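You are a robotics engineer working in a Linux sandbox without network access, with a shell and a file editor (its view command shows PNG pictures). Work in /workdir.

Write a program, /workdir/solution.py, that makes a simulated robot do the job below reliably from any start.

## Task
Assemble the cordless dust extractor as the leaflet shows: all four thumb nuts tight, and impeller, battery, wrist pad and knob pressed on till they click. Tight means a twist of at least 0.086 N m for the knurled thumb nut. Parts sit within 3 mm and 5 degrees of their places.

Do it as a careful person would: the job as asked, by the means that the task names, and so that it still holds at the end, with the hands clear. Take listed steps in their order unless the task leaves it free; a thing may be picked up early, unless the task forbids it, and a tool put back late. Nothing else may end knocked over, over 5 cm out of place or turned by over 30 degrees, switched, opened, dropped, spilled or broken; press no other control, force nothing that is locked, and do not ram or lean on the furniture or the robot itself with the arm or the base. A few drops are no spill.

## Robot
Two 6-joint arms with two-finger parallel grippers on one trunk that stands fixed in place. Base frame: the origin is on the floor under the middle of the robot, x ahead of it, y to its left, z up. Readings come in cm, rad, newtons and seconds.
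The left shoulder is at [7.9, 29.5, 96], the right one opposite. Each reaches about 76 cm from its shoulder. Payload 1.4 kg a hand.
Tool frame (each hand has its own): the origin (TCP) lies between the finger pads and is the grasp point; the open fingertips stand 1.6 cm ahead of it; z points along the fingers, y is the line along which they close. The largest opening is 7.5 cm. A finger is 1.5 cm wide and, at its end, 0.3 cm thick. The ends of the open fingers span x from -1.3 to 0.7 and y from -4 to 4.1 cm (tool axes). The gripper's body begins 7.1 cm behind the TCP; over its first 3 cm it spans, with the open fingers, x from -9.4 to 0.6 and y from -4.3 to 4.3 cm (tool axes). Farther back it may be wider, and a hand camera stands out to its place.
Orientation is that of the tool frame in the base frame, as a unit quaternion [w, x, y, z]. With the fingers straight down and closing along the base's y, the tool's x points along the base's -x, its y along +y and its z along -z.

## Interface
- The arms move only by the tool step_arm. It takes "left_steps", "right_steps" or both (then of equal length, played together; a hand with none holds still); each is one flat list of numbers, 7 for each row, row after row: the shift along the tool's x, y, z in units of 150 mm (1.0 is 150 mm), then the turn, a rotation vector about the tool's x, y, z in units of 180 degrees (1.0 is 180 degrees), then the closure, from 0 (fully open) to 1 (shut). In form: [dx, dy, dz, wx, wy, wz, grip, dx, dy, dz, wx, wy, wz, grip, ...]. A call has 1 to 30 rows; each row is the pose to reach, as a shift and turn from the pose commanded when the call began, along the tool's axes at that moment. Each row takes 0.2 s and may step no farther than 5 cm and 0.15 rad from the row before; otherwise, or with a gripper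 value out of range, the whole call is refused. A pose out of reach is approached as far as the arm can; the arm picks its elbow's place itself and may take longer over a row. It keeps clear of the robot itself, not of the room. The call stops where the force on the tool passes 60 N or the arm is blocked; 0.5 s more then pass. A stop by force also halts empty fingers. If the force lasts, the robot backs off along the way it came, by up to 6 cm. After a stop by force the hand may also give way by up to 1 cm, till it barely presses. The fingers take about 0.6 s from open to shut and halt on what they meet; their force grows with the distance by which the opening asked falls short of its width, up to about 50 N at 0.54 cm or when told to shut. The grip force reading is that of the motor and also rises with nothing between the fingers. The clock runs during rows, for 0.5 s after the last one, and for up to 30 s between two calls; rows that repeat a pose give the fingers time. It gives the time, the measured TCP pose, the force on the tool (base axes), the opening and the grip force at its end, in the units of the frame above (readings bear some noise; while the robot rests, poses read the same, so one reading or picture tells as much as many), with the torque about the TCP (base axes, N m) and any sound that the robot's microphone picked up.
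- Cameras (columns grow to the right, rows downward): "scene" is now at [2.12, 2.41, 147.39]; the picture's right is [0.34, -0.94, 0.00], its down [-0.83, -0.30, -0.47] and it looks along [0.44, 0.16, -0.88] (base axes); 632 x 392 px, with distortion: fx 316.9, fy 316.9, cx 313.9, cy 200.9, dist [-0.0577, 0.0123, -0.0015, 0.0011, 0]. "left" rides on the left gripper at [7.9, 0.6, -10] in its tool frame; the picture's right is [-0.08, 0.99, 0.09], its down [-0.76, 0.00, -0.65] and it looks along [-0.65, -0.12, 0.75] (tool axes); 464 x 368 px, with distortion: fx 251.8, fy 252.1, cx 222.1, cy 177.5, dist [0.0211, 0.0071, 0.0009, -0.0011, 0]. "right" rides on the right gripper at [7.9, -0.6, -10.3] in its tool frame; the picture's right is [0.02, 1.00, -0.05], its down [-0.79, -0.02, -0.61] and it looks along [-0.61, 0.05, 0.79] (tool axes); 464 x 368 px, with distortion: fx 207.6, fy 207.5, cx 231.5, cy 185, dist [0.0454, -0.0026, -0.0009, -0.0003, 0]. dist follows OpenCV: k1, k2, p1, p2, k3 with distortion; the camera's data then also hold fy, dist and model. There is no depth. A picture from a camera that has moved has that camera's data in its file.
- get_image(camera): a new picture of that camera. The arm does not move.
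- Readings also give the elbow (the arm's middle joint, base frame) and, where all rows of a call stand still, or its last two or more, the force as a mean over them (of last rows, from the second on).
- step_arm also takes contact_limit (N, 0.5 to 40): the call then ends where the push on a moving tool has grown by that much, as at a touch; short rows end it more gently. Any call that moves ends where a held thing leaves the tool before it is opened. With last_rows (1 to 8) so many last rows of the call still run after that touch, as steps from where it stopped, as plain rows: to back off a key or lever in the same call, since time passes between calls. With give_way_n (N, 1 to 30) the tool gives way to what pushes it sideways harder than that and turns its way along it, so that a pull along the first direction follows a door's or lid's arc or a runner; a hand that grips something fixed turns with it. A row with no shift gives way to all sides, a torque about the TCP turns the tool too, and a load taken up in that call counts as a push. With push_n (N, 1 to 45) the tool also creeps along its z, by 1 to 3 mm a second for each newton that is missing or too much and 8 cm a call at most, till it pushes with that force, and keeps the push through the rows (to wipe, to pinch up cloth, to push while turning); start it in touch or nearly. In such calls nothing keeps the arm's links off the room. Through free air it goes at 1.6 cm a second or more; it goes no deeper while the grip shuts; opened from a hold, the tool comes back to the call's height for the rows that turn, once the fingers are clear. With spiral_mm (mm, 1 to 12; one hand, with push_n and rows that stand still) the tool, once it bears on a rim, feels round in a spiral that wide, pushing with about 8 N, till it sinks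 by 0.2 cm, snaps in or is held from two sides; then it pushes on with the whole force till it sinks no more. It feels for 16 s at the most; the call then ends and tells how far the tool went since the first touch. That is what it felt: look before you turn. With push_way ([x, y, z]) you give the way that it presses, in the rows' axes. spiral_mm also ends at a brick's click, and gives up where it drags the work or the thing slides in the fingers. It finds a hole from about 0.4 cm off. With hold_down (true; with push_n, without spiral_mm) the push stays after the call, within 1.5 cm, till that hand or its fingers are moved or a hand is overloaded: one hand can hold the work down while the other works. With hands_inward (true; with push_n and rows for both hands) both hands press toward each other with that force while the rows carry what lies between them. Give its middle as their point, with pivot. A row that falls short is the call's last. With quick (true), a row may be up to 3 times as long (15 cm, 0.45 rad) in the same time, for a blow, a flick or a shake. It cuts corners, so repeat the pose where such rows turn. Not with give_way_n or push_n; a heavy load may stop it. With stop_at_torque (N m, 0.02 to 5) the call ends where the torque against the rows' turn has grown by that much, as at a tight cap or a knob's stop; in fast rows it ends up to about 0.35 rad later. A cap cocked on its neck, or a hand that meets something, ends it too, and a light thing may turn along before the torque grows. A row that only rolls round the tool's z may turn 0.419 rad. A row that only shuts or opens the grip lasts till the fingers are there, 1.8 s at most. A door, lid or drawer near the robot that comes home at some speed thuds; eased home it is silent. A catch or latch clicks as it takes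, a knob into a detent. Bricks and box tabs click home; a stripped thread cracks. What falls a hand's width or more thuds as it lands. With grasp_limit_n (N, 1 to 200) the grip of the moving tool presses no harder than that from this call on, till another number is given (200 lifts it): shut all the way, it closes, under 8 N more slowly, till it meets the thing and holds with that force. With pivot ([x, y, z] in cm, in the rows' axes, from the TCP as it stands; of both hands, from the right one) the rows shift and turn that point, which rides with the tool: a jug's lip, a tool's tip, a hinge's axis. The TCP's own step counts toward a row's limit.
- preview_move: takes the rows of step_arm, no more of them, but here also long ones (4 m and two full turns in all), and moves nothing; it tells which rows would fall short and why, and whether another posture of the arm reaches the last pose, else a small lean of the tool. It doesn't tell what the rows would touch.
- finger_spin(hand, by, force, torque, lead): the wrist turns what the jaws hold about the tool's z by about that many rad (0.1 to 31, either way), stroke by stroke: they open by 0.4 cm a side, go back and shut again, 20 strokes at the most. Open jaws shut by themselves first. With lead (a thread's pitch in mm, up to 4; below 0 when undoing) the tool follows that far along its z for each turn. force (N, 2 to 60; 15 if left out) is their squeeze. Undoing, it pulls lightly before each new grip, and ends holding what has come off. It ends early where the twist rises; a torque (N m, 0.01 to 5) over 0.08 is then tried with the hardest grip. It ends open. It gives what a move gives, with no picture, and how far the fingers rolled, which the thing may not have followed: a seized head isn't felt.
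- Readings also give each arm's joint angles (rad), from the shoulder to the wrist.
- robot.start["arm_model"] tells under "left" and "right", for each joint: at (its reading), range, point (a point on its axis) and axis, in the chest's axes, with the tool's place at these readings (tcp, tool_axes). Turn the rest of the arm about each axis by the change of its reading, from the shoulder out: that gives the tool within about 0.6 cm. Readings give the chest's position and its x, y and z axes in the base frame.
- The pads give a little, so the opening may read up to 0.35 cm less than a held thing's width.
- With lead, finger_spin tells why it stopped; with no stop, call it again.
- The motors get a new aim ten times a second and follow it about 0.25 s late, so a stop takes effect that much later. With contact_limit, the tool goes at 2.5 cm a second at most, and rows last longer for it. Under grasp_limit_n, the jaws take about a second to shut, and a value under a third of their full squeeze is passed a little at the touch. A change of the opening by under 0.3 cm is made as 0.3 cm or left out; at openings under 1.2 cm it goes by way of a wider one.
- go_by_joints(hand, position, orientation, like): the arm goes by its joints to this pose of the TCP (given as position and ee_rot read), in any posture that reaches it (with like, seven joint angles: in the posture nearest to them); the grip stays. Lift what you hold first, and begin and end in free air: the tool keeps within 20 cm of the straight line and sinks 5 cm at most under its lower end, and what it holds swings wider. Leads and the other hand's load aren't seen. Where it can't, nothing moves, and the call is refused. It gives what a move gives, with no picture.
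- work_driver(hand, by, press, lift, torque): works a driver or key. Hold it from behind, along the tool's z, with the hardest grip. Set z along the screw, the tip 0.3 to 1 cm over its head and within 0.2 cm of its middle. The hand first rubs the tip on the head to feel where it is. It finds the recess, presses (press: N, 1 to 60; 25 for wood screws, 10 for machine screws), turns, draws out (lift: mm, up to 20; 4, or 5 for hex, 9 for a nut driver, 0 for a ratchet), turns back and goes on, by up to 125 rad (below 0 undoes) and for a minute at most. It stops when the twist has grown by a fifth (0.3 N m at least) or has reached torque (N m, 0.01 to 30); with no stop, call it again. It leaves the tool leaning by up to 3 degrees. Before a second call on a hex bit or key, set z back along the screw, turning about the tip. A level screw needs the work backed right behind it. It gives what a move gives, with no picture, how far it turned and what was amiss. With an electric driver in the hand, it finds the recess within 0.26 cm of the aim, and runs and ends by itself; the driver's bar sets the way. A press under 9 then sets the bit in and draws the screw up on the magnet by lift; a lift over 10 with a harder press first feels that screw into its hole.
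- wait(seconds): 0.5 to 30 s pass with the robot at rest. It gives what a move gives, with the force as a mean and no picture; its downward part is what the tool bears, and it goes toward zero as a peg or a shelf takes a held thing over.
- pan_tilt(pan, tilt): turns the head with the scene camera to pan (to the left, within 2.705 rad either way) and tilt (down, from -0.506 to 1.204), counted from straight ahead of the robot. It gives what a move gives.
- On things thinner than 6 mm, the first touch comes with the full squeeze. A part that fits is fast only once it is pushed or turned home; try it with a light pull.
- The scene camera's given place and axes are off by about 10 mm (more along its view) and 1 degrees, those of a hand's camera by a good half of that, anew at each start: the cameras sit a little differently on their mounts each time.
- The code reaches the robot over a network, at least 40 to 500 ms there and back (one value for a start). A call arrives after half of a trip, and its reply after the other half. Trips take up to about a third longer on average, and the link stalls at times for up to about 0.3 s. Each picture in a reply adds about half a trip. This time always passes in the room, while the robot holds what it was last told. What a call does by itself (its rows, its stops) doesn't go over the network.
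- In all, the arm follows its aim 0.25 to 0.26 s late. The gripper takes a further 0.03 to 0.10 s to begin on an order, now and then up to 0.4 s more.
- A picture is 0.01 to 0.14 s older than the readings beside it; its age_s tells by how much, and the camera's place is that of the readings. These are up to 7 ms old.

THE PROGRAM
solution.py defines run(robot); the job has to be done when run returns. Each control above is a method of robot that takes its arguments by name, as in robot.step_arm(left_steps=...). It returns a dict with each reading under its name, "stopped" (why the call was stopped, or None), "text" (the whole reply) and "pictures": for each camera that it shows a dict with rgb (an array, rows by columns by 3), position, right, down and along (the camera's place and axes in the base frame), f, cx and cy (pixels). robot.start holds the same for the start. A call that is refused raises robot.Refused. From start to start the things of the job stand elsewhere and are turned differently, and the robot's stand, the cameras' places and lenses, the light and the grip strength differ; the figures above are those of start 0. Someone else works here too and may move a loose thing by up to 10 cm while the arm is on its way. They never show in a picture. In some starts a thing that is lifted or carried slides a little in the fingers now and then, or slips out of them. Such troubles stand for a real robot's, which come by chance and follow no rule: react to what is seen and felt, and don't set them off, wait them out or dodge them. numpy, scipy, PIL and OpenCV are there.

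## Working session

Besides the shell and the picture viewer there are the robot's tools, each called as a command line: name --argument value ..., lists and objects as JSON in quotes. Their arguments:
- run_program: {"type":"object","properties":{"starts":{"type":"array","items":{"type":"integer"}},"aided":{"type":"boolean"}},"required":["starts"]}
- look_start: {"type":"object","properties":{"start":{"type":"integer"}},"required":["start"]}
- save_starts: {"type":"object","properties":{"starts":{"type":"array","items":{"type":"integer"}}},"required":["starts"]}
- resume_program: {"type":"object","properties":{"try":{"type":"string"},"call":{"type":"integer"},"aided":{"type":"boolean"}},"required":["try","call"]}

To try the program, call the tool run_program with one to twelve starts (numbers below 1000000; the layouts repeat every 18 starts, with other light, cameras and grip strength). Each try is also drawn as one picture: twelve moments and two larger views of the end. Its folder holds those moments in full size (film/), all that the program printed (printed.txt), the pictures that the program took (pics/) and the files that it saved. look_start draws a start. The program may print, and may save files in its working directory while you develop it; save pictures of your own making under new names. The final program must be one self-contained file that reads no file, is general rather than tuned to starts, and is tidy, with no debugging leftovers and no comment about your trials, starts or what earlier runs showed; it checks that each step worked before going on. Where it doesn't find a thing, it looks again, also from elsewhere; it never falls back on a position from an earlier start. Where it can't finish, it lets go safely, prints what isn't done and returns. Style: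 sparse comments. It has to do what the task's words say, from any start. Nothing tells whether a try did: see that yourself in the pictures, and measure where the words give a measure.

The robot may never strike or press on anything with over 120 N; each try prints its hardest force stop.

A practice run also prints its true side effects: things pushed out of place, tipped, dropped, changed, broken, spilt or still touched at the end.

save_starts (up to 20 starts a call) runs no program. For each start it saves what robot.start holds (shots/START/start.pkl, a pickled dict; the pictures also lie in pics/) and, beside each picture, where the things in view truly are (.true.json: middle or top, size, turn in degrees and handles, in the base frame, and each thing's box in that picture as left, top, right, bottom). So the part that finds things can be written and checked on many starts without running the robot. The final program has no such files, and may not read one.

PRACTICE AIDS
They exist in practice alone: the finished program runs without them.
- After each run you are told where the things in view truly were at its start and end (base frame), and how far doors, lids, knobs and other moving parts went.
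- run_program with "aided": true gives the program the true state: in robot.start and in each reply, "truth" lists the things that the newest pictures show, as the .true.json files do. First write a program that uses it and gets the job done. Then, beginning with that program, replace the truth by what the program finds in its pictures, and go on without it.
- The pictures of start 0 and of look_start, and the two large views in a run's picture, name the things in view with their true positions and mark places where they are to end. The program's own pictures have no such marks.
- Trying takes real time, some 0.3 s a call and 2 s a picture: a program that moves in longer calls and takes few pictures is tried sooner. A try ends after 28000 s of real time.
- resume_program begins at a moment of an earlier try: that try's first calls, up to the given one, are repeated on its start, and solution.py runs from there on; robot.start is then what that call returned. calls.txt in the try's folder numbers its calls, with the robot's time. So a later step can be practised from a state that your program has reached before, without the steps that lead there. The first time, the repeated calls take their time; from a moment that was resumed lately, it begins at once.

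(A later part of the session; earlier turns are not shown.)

run_program --aided true --starts '[127,128,129,131,133,135,136,138,140]'

```text
start 127: the program ran to its end; ended at 2021 s after 1022 calls; force stops 0; side effects: none; picture: runs/036_start127/film.png
truly, at the start (base frame, cm): extractor chassis middle [51.1, -6.5, 78.6], turned 79.0 degrees; rubber damper middle [30.8, 18.6, 75.3], turned -30.0 degrees; rubber damper middle [42.1, 24.6, 76.2], turned 52.0 degrees; rubber damper middle [35.7, -5.4, 76.2], turned -3.0 degrees; rubber damper middle [37.1, 3.6, 76.2], turned -19.0 degrees; fan frame middle [56.5, 13.5, 76.9], turned -24.0 degrees; extractor hood middle [56.4, 35.0, 79.6], turned -100.0 degrees; pleated filter middle [52.1, -24.4, 76.8], turned 106.0 degrees; top grille middle [52.4, -40.7, 76.7], turned -21.0 degrees; fan impeller middle [45.3, 10.1, 77.2], turned 136.0 degrees; knurled thumb nut middle [33.6, -14.9, 76.3], turned -66.0 degrees; knurled thumb nut middle [40.3, -41.1, 76.3], turned 131.0 degrees; knurled thumb nut middle [42.4, -29.4, 76.3], turned -127.0 degrees; knurled thumb nut middle [35.6, -40.8, 76.3], turned 45.0 degrees; battery pack middle [45.2, 28.5, 76.6], turned -52.0 degrees; wrist pad middle [29.7, -31.6, 77.1], turned -61.0 degrees
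truly, at the end (base frame, cm): extractor chassis middle [41.6, -4.6, 78.6], turned 89.0 degrees; rubber damper middle [35.3, -8.1, 78.1], turned -48.0 degrees; fan frame middle [39.0, -4.6, 79.8], turned -91.0 degrees; extractor hood middle [38.9, -4.5, 81.3], turned 179.0 degrees; pleated filter middle [38.9, -4.6, 84.2], turned 89.0 degrees; top grille middle [38.9, -4.5, 85.9], turned -1.0 degrees; fan impeller middle [39.0, -4.6, 80.6], turned 124.0 degrees; knurled thumb nut middle [42.6, -1.1, 81.7], turned -52.0 degrees; knurled thumb nut middle [42.5, -8.2, 81.7], turned -122.0 degrees; knurled thumb nut middle [35.3, -8.1, 81.7], turned 90.0 degrees; wrist pad middle [47.7, -6.7, 78.8], turned 88.0 degrees; speed knob middle [47.9, -0.1, 78.0], turned -27.0 degrees

start 128: the program ran to its end; ended at 2698 s after 1338 calls; force stops 0; side effects: none; picture: runs/036_start128/film.png
truly, at the start (base frame, cm): extractor chassis middle [52.1, 1.0, 78.3], turned -45.0 degrees; rubber damper middle [33.6, 23.8, 75.8], turned -62.0 degrees; rubber damper middle [34.7, 20.4, 75.8], turned -115.0 degrees; rubber damper middle [37.4, 10.2, 75.8], turned -63.0 degrees; rubber damper middle [31.5, 6.5, 74.9], turned 127.0 degrees; fan frame middle [52.3, 21.2, 76.6], turned 6.0 degrees; extractor hood middle [41.8, 34.1, 79.5], turned 33.0 degrees; pleated filter middle [68.0, -5.0, 76.4], turned 152.0 degrees; top grille middle [79.3, -16.4, 76.4], turned 32.0 degrees; fan impeller middle [45.2, 11.6, 76.9], turned 77.0 degrees; knurled thumb nut middle [66.4, -30.1, 76.0], turned -147.0 degrees; knurled thumb nut middle [71.1, -30.5, 76.0], turned 43.0 degrees; knurled thumb nut middle [53.2, -22.5, 75.1], turned 62.0 degrees; knurled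 thumb nut middle [60.9, -30.6, 75.1], turned -90.0 degrees; battery pack middle [25.4, 11.9, 75.9], turned 164.0 degrees; wrist pad middle [63.2, -19.1, 77.1], turned -5.0 degrees
truly, at the end (base frame, cm): extractor chassis middle [48.1, 3.3, 78.3], turned -67.0 degrees; extractor hood middle [50.5, 4.4, 80.9], turned -67.0 degrees; pleated filter middle [50.5, 4.3, 83.8], turned 114.0 degrees; top grille middle [50.6, 4.4, 85.6], turned 23.0 degrees; wrist pad middle [41.6, 2.7, 78.5], turned 113.0 degrees; speed knob middle [44.2, -3.3, 77.7], turned 16.0 degrees
failed 7 the fingers missed a thumb nut
failed 8 the fingers missed a thumb nut

start 129: the program ran to its end; ended at 2318 s after 1218 calls; force stops 0; side effects: none; picture: runs/036_start129/film.png
truly, at the start (base frame, cm): extractor chassis middle [56.6, -4.5, 78.1], turned 79.0 degrees; rubber damper middle [47.2, 35.5, 74.7], turned -132.0 degrees; rubber damper middle [34.8, 28.0, 75.6], turned -147.0 degrees; rubber damper middle [33.3, 2.1, 74.7], turned -39.0 degrees; rubber damper middle [48.1, -21.6, 75.6], turned -133.0 degrees; fan frame middle [53.8, 17.8, 76.4], turned 38.0 degrees; extractor hood middle [60.7, 34.6, 79.1], turned 129.0 degrees; pleated filter middle [57.0, -19.7, 76.2], turned -103.0 degrees; top grille middle [57.6, -36.5, 76.2], turned 160.0 degrees; fan impeller middle [38.4, 12.8, 76.7], turned -17.0 degrees; knurled thumb nut middle [50.5, -45.2, 74.9], turned -168.0 degrees; knurled thumb nut middle [44.8, -15.2, 75.8], turned -165.0 degrees; knurled thumb nut middle [38.3, -25.4, 75.8], turned 73.0 degrees; knurled thumb nut middle [32.4, -28.2, 74.9], turned -140.0 degrees; battery pack middle [42.9, 28.0, 76.1], turned -144.0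 degrees; wrist pad middle [46.0, -36.0, 76.9], turned 92.0 degrees
truly, at the end (base frame, cm): extractor chassis middle [43.8, -1.7, 78.1], turned 89.0 degrees; rubber damper middle [44.8, 1.8, 77.5], turned 130.0 degrees; fan frame middle [41.2, -1.6, 79.3], turned -1.0 degrees; extractor hood middle [41.1, -1.7, 80.7], turned 89.0 degrees; pleated filter middle [41.1, -1.7, 83.6], turned -91.0 degrees; top grille middle [41.1, -1.8, 85.4], turned 179.0 degrees; fan impeller middle [41.2, -1.6, 80.1], turned -46.0 degrees; knurled thumb nut middle [44.8, 1.9, 81.2], turned -51.0 degrees; knurled thumb nut middle [44.7, -5.3, 81.2], turned 168.0 degrees; wrist pad middle [50.0, -3.8, 78.3], turned -91.0 degrees

start 131: the program ran to its end; ended at 2443 s after 991 calls; force stops 0; side effects: none; picture: runs/036_start131/film.png
truly, at the start (base frame, cm): extractor chassis middle [42.3, -5.0, 78.2], turned 95.0 degrees; rubber damper middle [36.4, 20.5, 75.7], turned -86.0 degrees; rubber damper middle [37.8, 17.8, 75.7], turned 10.0 degrees; rubber damper middle [29.7, -5.0, 75.7], turned 7.0 degrees; rubber damper middle [29.4, 0.4, 75.7], turned 144.0 degrees; fan frame middle [52.6, 9.3, 76.5], turned 55.0 degrees; extractor hood middle [49.2, 24.9, 79.4], turned -60.0 degrees; pleated filter middle [47.6, -40.7, 76.3], turned -77.0 degrees; top grille middle [44.8, -24.0, 76.3], turned 79.0 degrees; fan impeller middle [40.4, 9.8, 76.8], turned -94.0 degrees; knurled thumb nut middle [29.6, -11.2, 75.9], turned -162.0 degrees; knurled thumb nut middle [32.4, -22.0, 75.9], turned 45.0 degrees; knurled thumb nut middle [23.2, -33.2, 75.0], turned 19.0 degrees; knurled thumb nut middle [24.4, -40.9, 75.0], turned -101.0 degrees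; battery pack middle [28.4, 25.4, 76.2], turned -157.0 degrees; wrist pad middle [30.8, -34.1, 77.0], turned -5.0 degrees
truly, at the end (base frame, cm): extractor chassis middle [39.8, -2.4, 78.2], turned 94.0 degrees; rubber damper middle [40.5, 1.3, 77.6], turned 18.0 degrees; fan frame middle [37.2, -2.5, 79.4], turned 4.0 degrees; extractor hood middle [37.2, -2.6, 80.8], turned -86.0 degrees; pleated filter middle [37.1, -2.7, 83.7], turned -86.0 degrees; top grille middle [37.1, -2.7, 85.5], turned 94.0 degrees; fan impeller middle [37.2, -2.6, 80.2], turned -97.0 degrees; knurled thumb nut middle [41.0, -5.9, 81.3], turned 157.0 degrees; knurled thumb nut middle [33.4, 0.7, 81.2], turned 2.0 degrees; knurled thumb nut middle [33.9, -6.4, 81.2], turned 122.0 degrees; knurled thumb nut middle [40.5, 1.2, 81.2], turned -129.0 degrees; wrist pad middle [46.1, -4.0, 78.4], turned 93.0 degrees

start 133: the program ran to its end; ended at 2151 s after 1085 calls; force stops 0; side effects: none; picture: runs/036_start133/film.png
truly, at the start (base frame, cm): extractor chassis middle [52.5, -7.3, 77.7], turned 84.0 degrees; rubber damper middle [38.2, 26.8, 75.2], turned -147.0 degrees; rubber damper middle [36.6, 23.1, 75.2], turned 157.0 degrees; rubber damper middle [39.6, -0.5, 75.2], turned 73.0 degrees; rubber damper middle [33.8, 4.1, 74.3], turned 4.0 degrees; fan frame middle [58.9, 9.0, 76.0], turned -172.0 degrees; extractor hood middle [56.6, 27.1, 78.9], turned 57.0 degrees; pleated filter middle [54.2, -24.3, 75.8], turned 63.0 degrees; top grille middle [54.3, -40.2, 75.8], turned 85.0 degrees; fan impeller middle [48.1, 8.6, 76.3], turned -130.0 degrees; knurled thumb nut middle [35.9, -8.5, 75.4], turned -20.0 degrees; knurled thumb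 nut middle [36.7, -12.5, 75.4], turned 49.0 degrees; knurled thumb nut middle [45.3, -28.4, 75.4], turned 107.0 degrees; knurled thumb nut middle [38.6, -39.9, 75.4], turned 36.0 degrees; battery pack middle [47.0, 21.1, 75.7], turned 143.0 degrees; wrist pad middle [42.7, -36.8, 76.5], turned 107.0 degrees
truly, at the end (base frame, cm): extractor chassis middle [44.6, -5.1, 77.7], turned 88.0 degrees; rubber damper middle [38.3, -8.5, 77.1], turned -144.0 degrees; fan frame middle [41.9, -5.0, 78.9], turned 178.0 degrees; extractor hood middle [42.0, -5.0, 80.3], turned -2.0 degrees; pleated filter middle [42.0, -5.0, 83.2], turned 88.0 degrees; top grille middle [41.9, -5.1, 85.0], turned 88.0 degrees; fan impeller middle [41.9, -5.0, 79.7], turned -155.0 degrees; knurled thumb nut middle [38.5, -1.3, 80.8], turned -74.0 degrees; knurled thumb nut middle [45.4, -8.7, 80.8], turned 39.0 degrees; knurled thumb nut middle [38.3, -8.5, 80.8], turned 67.0 degrees; knurled thumb nut middle [45.7, -1.5, 80.8], turned 4.0 degrees; wrist pad middle [50.7, -7.3, 77.9], turned -92.0 degrees; speed knob middle [50.9, -0.7, 77.1], turned 102.0 degrees

start 135: the program ran to its end; ended at 2126 s after 1047 calls; force stops 0; side effects: none; picture: runs/036_start135/film.png
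truly, at the start (base frame, cm): extractor chassis middle [39.8, 0.8, 78.0], turned -94.0 degrees; rubber damper middle [29.7, 40.1, 75.6], turned 137.0 degrees; rubber damper middle [32.4, 29.0, 75.6], turned -86.0 degrees; rubber damper middle [26.5, -5.2, 75.6], turned -4.0 degrees; rubber damper middle [28.1, 18.0, 75.6], turned -101.0 degrees; fan frame middle [47.3, 18.0, 76.3], turned 81.0 degrees; extractor hood middle [48.2, 33.3, 79.3], turned -165.0 degrees; pleated filter middle [43.3, -15.2, 76.2], turned -143.0 degrees; top grille middle [43.7, -31.7, 76.1], turned 92.0 degrees; fan impeller middle [36.3, 13.5, 76.6], turned 148.0 degrees; knurled thumb nut middle [22.2, 5.4, 75.0], turned 89.0 degrees; knurled thumb nut middle [23.7, -34.8, 75.7], turned -64.0 degrees; knurled thumb nut middle [30.6, -19.1, 75.7], turned 55.0 degrees; battery pack middle [22.5, 37.4, 75.1], turned 59.0 degrees; wrist pad middle [30.4, -26.3, 76.8], turned -7.0 degrees; speed knob middle [33.3, -11.4, 75.8], turned -69.0 degrees
truly, at the end (base frame, cm): extractor chassis middle [39.5, 1.0, 78.0], turned -94.0 degrees; rubber damper middle [46.0, 4.1, 77.5], turned -119.0 degrees; fan frame middle [42.2, 0.8, 79.2], turned 86.0 degrees; extractor hood middle [42.1, 0.8, 80.7], turned 176.0 degrees; pleated filter middle [42.2, 0.8, 83.6], turned -94.0 degrees; top grille middle [42.0, 0.7, 85.3], turned 176.0 degrees; fan impeller middle [42.1, 0.8, 80.0], turned 150.0 degrees; knurled thumb nut middle [38.3, -2.5, 81.1], turned -177.0 degrees; knurled thumb nut middle [45.4, -3.0, 81.1], turned 16.0 degrees; knurled thumb nut middle [38.8, 4.6, 81.1], turned 34.0 degrees; knurled thumb nut middle [45.9, 4.1, 81.1], turned 7.0 degrees; wrist pad middle [33.5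, 3.4, 78.2], turned 86.0 degrees; speed knob middle [33.0, -3.1, 77.4], turned -14.0 degrees; pink t-shirt middle [60.9, -43.0, 78.5], its own corners (two of the hem, then the upper outer ends) [[51.5, -43.1, 74.5], [62.0, -41.3, 74.3], [52.0, -55.3, 75.4], [54.5, -36.6, 74.3]], the middle of its top edge [71.7, -47.0, 74.6], 12% lying open

start 136: the program ran to its end; ended at 2220 s after 1125 calls; force stops 0; side effects: none; picture: runs/036_start136/film.png
truly, at the start (base frame, cm): extractor chassis middle [54.9, 3.4, 77.2], turned -85.0 degrees; rubber damper middle [44.8, 37.4, 74.7], turned 45.0 degrees; rubber damper middle [49.3, 37.8, 74.7], turned 21.0 degrees; rubber damper middle [37.2, 13.2, 73.8], turned -140.0 degrees; rubber damper middle [37.2, 8.1, 73.8], turned -48.0 degrees; fan frame middle [62.4, 18.6, 75.4], turned 62.0 degrees; extractor hood middle [58.7, 35.7, 78.4], turned 79.0 degrees; pleated filter middle [61.6, -14.1, 75.3], turned 165.0 degrees; top grille middle [63.8, -29.0, 75.2], turned 91.0 degrees; fan impeller middle [51.2, 19.6, 75.8], turned -55.0 degrees; knurled thumb nut middle [42.3, -15.7, 74.8], turned -62.0 degrees; knurled thumb nut middle [53.0, -8.8, 74.8], turned 87.0 degrees; knurled thumb nut middle [37.6, -18.9, 73.9], turned 43.0 degrees; knurled thumb nut middle [53.6, -23.0, 74.8], turned -29.0 degrees; battery pack middle [47.2, 29.1, 75.1], turned 123.0 degrees; wrist pad middle [49.0, -28.3, 75.9], turned -112.0 degrees
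truly, at the end (base frame, cm): extractor chassis middle [48.2, 7.4, 77.2], turned -84.0 degrees; rubber damper middle [47.5, 3.8, 76.6], turned 179.0 degrees; fan frame middle [50.7, 7.7, 78.3], turned 96.0 degrees; extractor hood middle [50.7, 7.6, 79.8], turned 6.0 degrees; pleated filter middle [50.6, 7.5, 82.7], turned 96.0 degrees; top grille middle [50.7, 7.6, 84.4], turned 96.0 degrees; fan impeller middle [50.7, 7.7, 79.1], turned -60.0 degrees; knurled thumb nut middle [54.7, 4.5, 80.2], turned -73.0 degrees; knurled thumb nut middle [47.6, 3.8, 80.2], turned -20.0 degrees; wrist pad middle [41.8, 8.8, 77.3], turned -85.0 degrees; speed knob middle [42.5, 2.2, 76.5], turned -7.0 degrees

start 138: the program ran to its end; ended at 2282 s after 1023 calls; force stops 0; side effects: none; picture: runs/036_start138/film.png
truly, at the start (base frame, cm): extractor chassis middle [39.4, 5.9, 78.4], turned -91.0 degrees; rubber damper middle [36.7, 36.0, 75.9], turned 30.0 degrees; rubber damper middle [28.6, 40.4, 75.9], turned -106.0 degrees; rubber damper middle [23.2, 11.6, 75.0], turned 9.0 degrees; rubber damper middle [28.9, 23.1, 75.9], turned -62.0 degrees; fan frame middle [47.6, 21.4, 76.7], turned -111.0 degrees; extractor hood middle [45.1, 35.9, 79.6], turned -85.0 degrees; pleated filter middle [44.8, -25.8, 76.5], turned 163.0 degrees; top grille middle [48.7, -9.3, 76.5], turned -66.0 degrees; fan impeller middle [36.6, 19.2, 77.0], turned -160.0 degrees; knurled thumb nut middle [25.5, -9.1, 76.1], turned 14.0 degrees; knurled thumb nut middle [26.8, 1.3, 76.1], turned 16.0 degrees; knurled thumb nut middle [23.0, -18.8, 75.2], turned -85.0 degrees; knurled thumb nut middle [33.9, -24.6, 76.1], turned -14.0 degrees; battery pack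 middle [22.8, 30.9, 75.5], turned 93.0 degrees; wrist pad middle [27.6, -26.5, 77.2], turned 93.0 degrees
truly, at the end (base frame, cm): extractor chassis middle [39.5, 6.0, 78.4], turned -90.0 degrees; fan frame middle [42.1, 6.1, 79.6], turned -180.0 degrees; extractor hood middle [42.1, 6.1, 81.0], turned -90.0 degrees; pleated filter middle [42.0, 6.0, 83.9], turned 90.0 degrees; top grille middle [42.0, 6.1, 85.7], turned -90.0 degrees; fan impeller middle [42.1, 6.1, 80.4], turned -168.0 degrees; knurled thumb nut middle [38.5, 9.6, 81.5], turned 34.0 degrees; knurled thumb nut middle [45.7, 2.5, 81.5], turned 54.0 degrees; knurled thumb nut middle [38.5, 2.5, 81.5], turned -14.0 degrees; knurled thumb nut middle [45.7, 9.6, 81.5], turned -70.0 degrees; wrist pad middle [33.3, 8.0, 78.6], turned 90.0 degrees; speed knob middle [33.3, 1.4, 77.8], turned -107.0 degrees

start 140: the program ran to its end; ended at 2193 s after 1063 calls; force stops 0; side effects: none; picture: runs/036_start140/film.png
truly, at the start (base frame, cm): extractor chassis middle [47.7, 4.2, 77.5], turned -85.0 degrees; rubber damper middle [30.5, 27.0, 74.1], turned -65.0 degrees; rubber damper middle [35.0, 34.8, 75.0], turned -161.0 degrees; rubber damper middle [32.9, -1.1, 75.0], turned -61.0 degrees; rubber damper middle [38.1, 15.4, 75.0], turned 168.0 degrees; fan frame middle [55.1, 19.5, 75.8], turned 111.0 degrees; extractor hood middle [53.2, 40.1, 78.7], turned -57.0 degrees; pleated filter middle [50.9, -14.3, 75.6], turned 28.0 degrees; top grille middle [51.6, -30.6, 75.6], turned 78.0 degrees; fan impeller middle [44.5, 18.3, 76.1], turned 128.0 degrees; knurled thumb nut middle [32.2, -12.3, 75.2], turned -51.0 degrees; knurled thumb nut middle [29.8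, 13.8, 74.5], turned 93.0 degrees; knurled thumb nut middle [33.1, -28.9, 75.2], turned -67.0 degrees; knurled thumb nut middle [43.8, -19.5, 75.2], turned 139.0 degrees; battery pack middle [40.9, 29.4, 75.5], turned -124.0 degrees; wrist pad middle [40.3, -30.2, 76.3], turned 74.0 degrees
truly, at the end (base frame, cm): extractor chassis middle [44.2, 1.2, 77.5], turned -85.0 degrees; rubber damper middle [50.1, 5.2, 76.9], turned -73.0 degrees; fan frame middle [46.8, 1.4, 78.7], turned 95.0 degrees; extractor hood middle [46.8, 1.3, 80.1], turned -85.0 degrees; pleated filter middle [46.7, 1.3, 83.0], turned -85.0 degrees; top grille middle [46.9, 1.4, 84.8], turned 95.0 degrees; fan impeller middle [46.8, 1.4, 79.5], turned 100.0 degrees; knurled thumb nut middle [43.0, 4.6, 80.6], turned -63.0 degrees; knurled thumb nut middle [43.6, -2.5, 80.6], turned -31.0 degrees; knurled thumb nut middle [50.1, 5.2, 80.6], turned -112.0 degrees; knurled thumb nut middle [50.7, -1.9, 80.6], turned 140.0 degrees; wrist pad middle [37.9, 2.6, 77.7], turned 95.0 degrees; speed knob middle [38.4, -3.9, 76.9], turned 92.0 degrees
```

```bash
cd /workdir; dev/sm 036
```

```text
127 (1) |0@80 R25dd R15.|1@171 R20dd R15.|2@229 R15dd L20.|3@305 L10.|4@342 L25.|5@379 L20. askew [426 impeller not sit in place] R16. tips|6@483 R15 lu5.TT|7@785 R15.TT|8@1089 R10 lu5.TT|9@1398 R15 lu6.TT|10@1707 L30 lu5.|11@1772 R11.|12@1832 R5.|13@1876 L21.|14@1922 R15.|15@1970 R18. END@2021 real 4813
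128 (2) |0@87 R30ddd L20....|1@241 L25..|2@300 L30... lu5....|3@447 R30 [492 place out of reach] > R30.|4@559 L30.|5@612 L30.|6@669 R20d L15 [721 knob not where was] R20dd R25 lu5.TT|7@1096 R30 lu5. [1186 fingers missed a thumb nut] [1208 fingers missed a thumb nut]T [1268 fingers missed a thumb nut] [1310 fingers missed a thumb nut] [1375 fingers missed a thumb nut] [1409 fingers missed a thumb nut] FAILED|8@1419 R20dddd R40 > L26 lu5.T [1650 fingers missed a thumb nut] [1684 fingers missed a thumb nut] [1717 fingers missed a thumb nut] [1749 fingers missed a thumb nut] [1791 fingers missed a thumb nut] [1846 fingers missed a thumb nut] FAILED|9@1854 R30 lu5.TT|10@2200 R21 [2208 right hand out of reach, approached as far] R8.|11@2263 R30..|12@2330 seek R25.|13@2412 L20.|14@2477 rake R41 > L30.|15@2591 rake rake R34. END@2697 real 6304
129 (3) |0@81 R25ddddddd R15dddd seek R15.|1@249 L20 lu5..|2@331 L25....|3@418 L30 [438 fingers hold only top ofdamper] > L9........|4@573 L20.|5@621 R25 [646 fan frame not where was] > R30.|6@706 R25ddd seek R15 lu5.TT|7@1067 R15 lu5.TT|8@1385 R10.TT|9@1700 R15 lu5.TT|10@2006 L30.|11@2054 R25.|12@2115 R30...|13@2187 L21.|14@2233 R20.|15@2270 R20. END@2318 real 5190
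131 (5) |0@100 R15.|1@191 R10.|2@240 L20.|3@290 L15.|4@333 L25 [359 fingers missed fan frame] L20.|5@426 L20.|6@494 R15 lu5.TT|7@861 R15dd R15 lu5.TT|8@1242 R15 lu6.TT|9@1612 R10 > R14.TT|10@2014 L5 > L24.|11@2096 R5.|12@2163 L10 > L24.|13@2279 L15.|14@2327 R15.|15@2379 R15. END@2441 real 4962
133 (7) |0@79 R15d R20.|1@162 L25.|2@203 L30.. [246 place out of reach] > R25.|3@316 L29.|4@358 R25dd L30.|5@441 L25.|6@483 R15 lu6.TT|7@802 L20 > R15dd L14 lu6.TT|8@1196 R10.TT|9@1496 R30.TT|10@1798 L30 > R29 lu5.|11@1887 R5.|12@1934 R30...|13@2006 L20.|14@2068 R19.|15@2111 R20. END@2151 real 5037
135 (9) |0@83 L15.|1@147 L20.|2@182 L15..|3@237 R20.....|4@321 L20.|5@372 L15.|6@413 R15.TT|7@713 R15 lu5.TT|8@1026 R35 > L21 lu6.TTT|9@1441 su L10 > seek su L40 > seek L15 lu5.TT|10@1844 L0.|11@1887 R15.|12@1936 R25.|13@1967 L15 lu6.|14@2047 R10.|15@2083 R20. END@2125 real 5481
136 (10) |0@81 L20.|1@152 L30.|2@194 L30 lu6. lu6.|3@292 L35.|4@334 R20 > L40dddd L30.|5@458 L20. lu7.|6@557 L30 lu5.TT|7@890 L30 lu5.TT|8@1257 L30 lu5.TT|9@1565 su R40 [1577 thumb nut lies other way up] R10 lu6.TT|10@1905 L30.|11@1952 R30.|12@2012 R24.|13@2055 L20.|14@2101 R40 > R35 lu5.|15@2165 R30. END@2220 real 5371
138 (12) |0@86 L10.|1@165 L5 lu6.|2@234 R25.|3@298 L15.|4@344 L15.|5@396 L15.|6@437 L15.TT|7@767 L15 lu5.TT|8@1114 R30 lu8.TT|9@1465 R10 > L21.TTT|10@1884 L10 > L4.|11@1961 R15.|12@2019 R10 > R24.|13@2143 L15.|14@2188 R25.|15@2228 R25. END@2281 real 5044
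140 (14) |0@82 L25dd L15.|1@181 L25.|2@229 L20.|3@277 L20.|4@324 L25.|5@366 L20 lu5.|6@433 L20 lu5.TT|7@766 R25 lu6.TT|8@1101 R30.TTT|9@1447 su L10 > seek su L40 > seek R20 lu5.TT|10@1872 L10.|11@1927 R15.|12@1990 seek R25..|13@2054 L20.|14@2098 R20.|15@2140 R25. END@2192 real 5199
```

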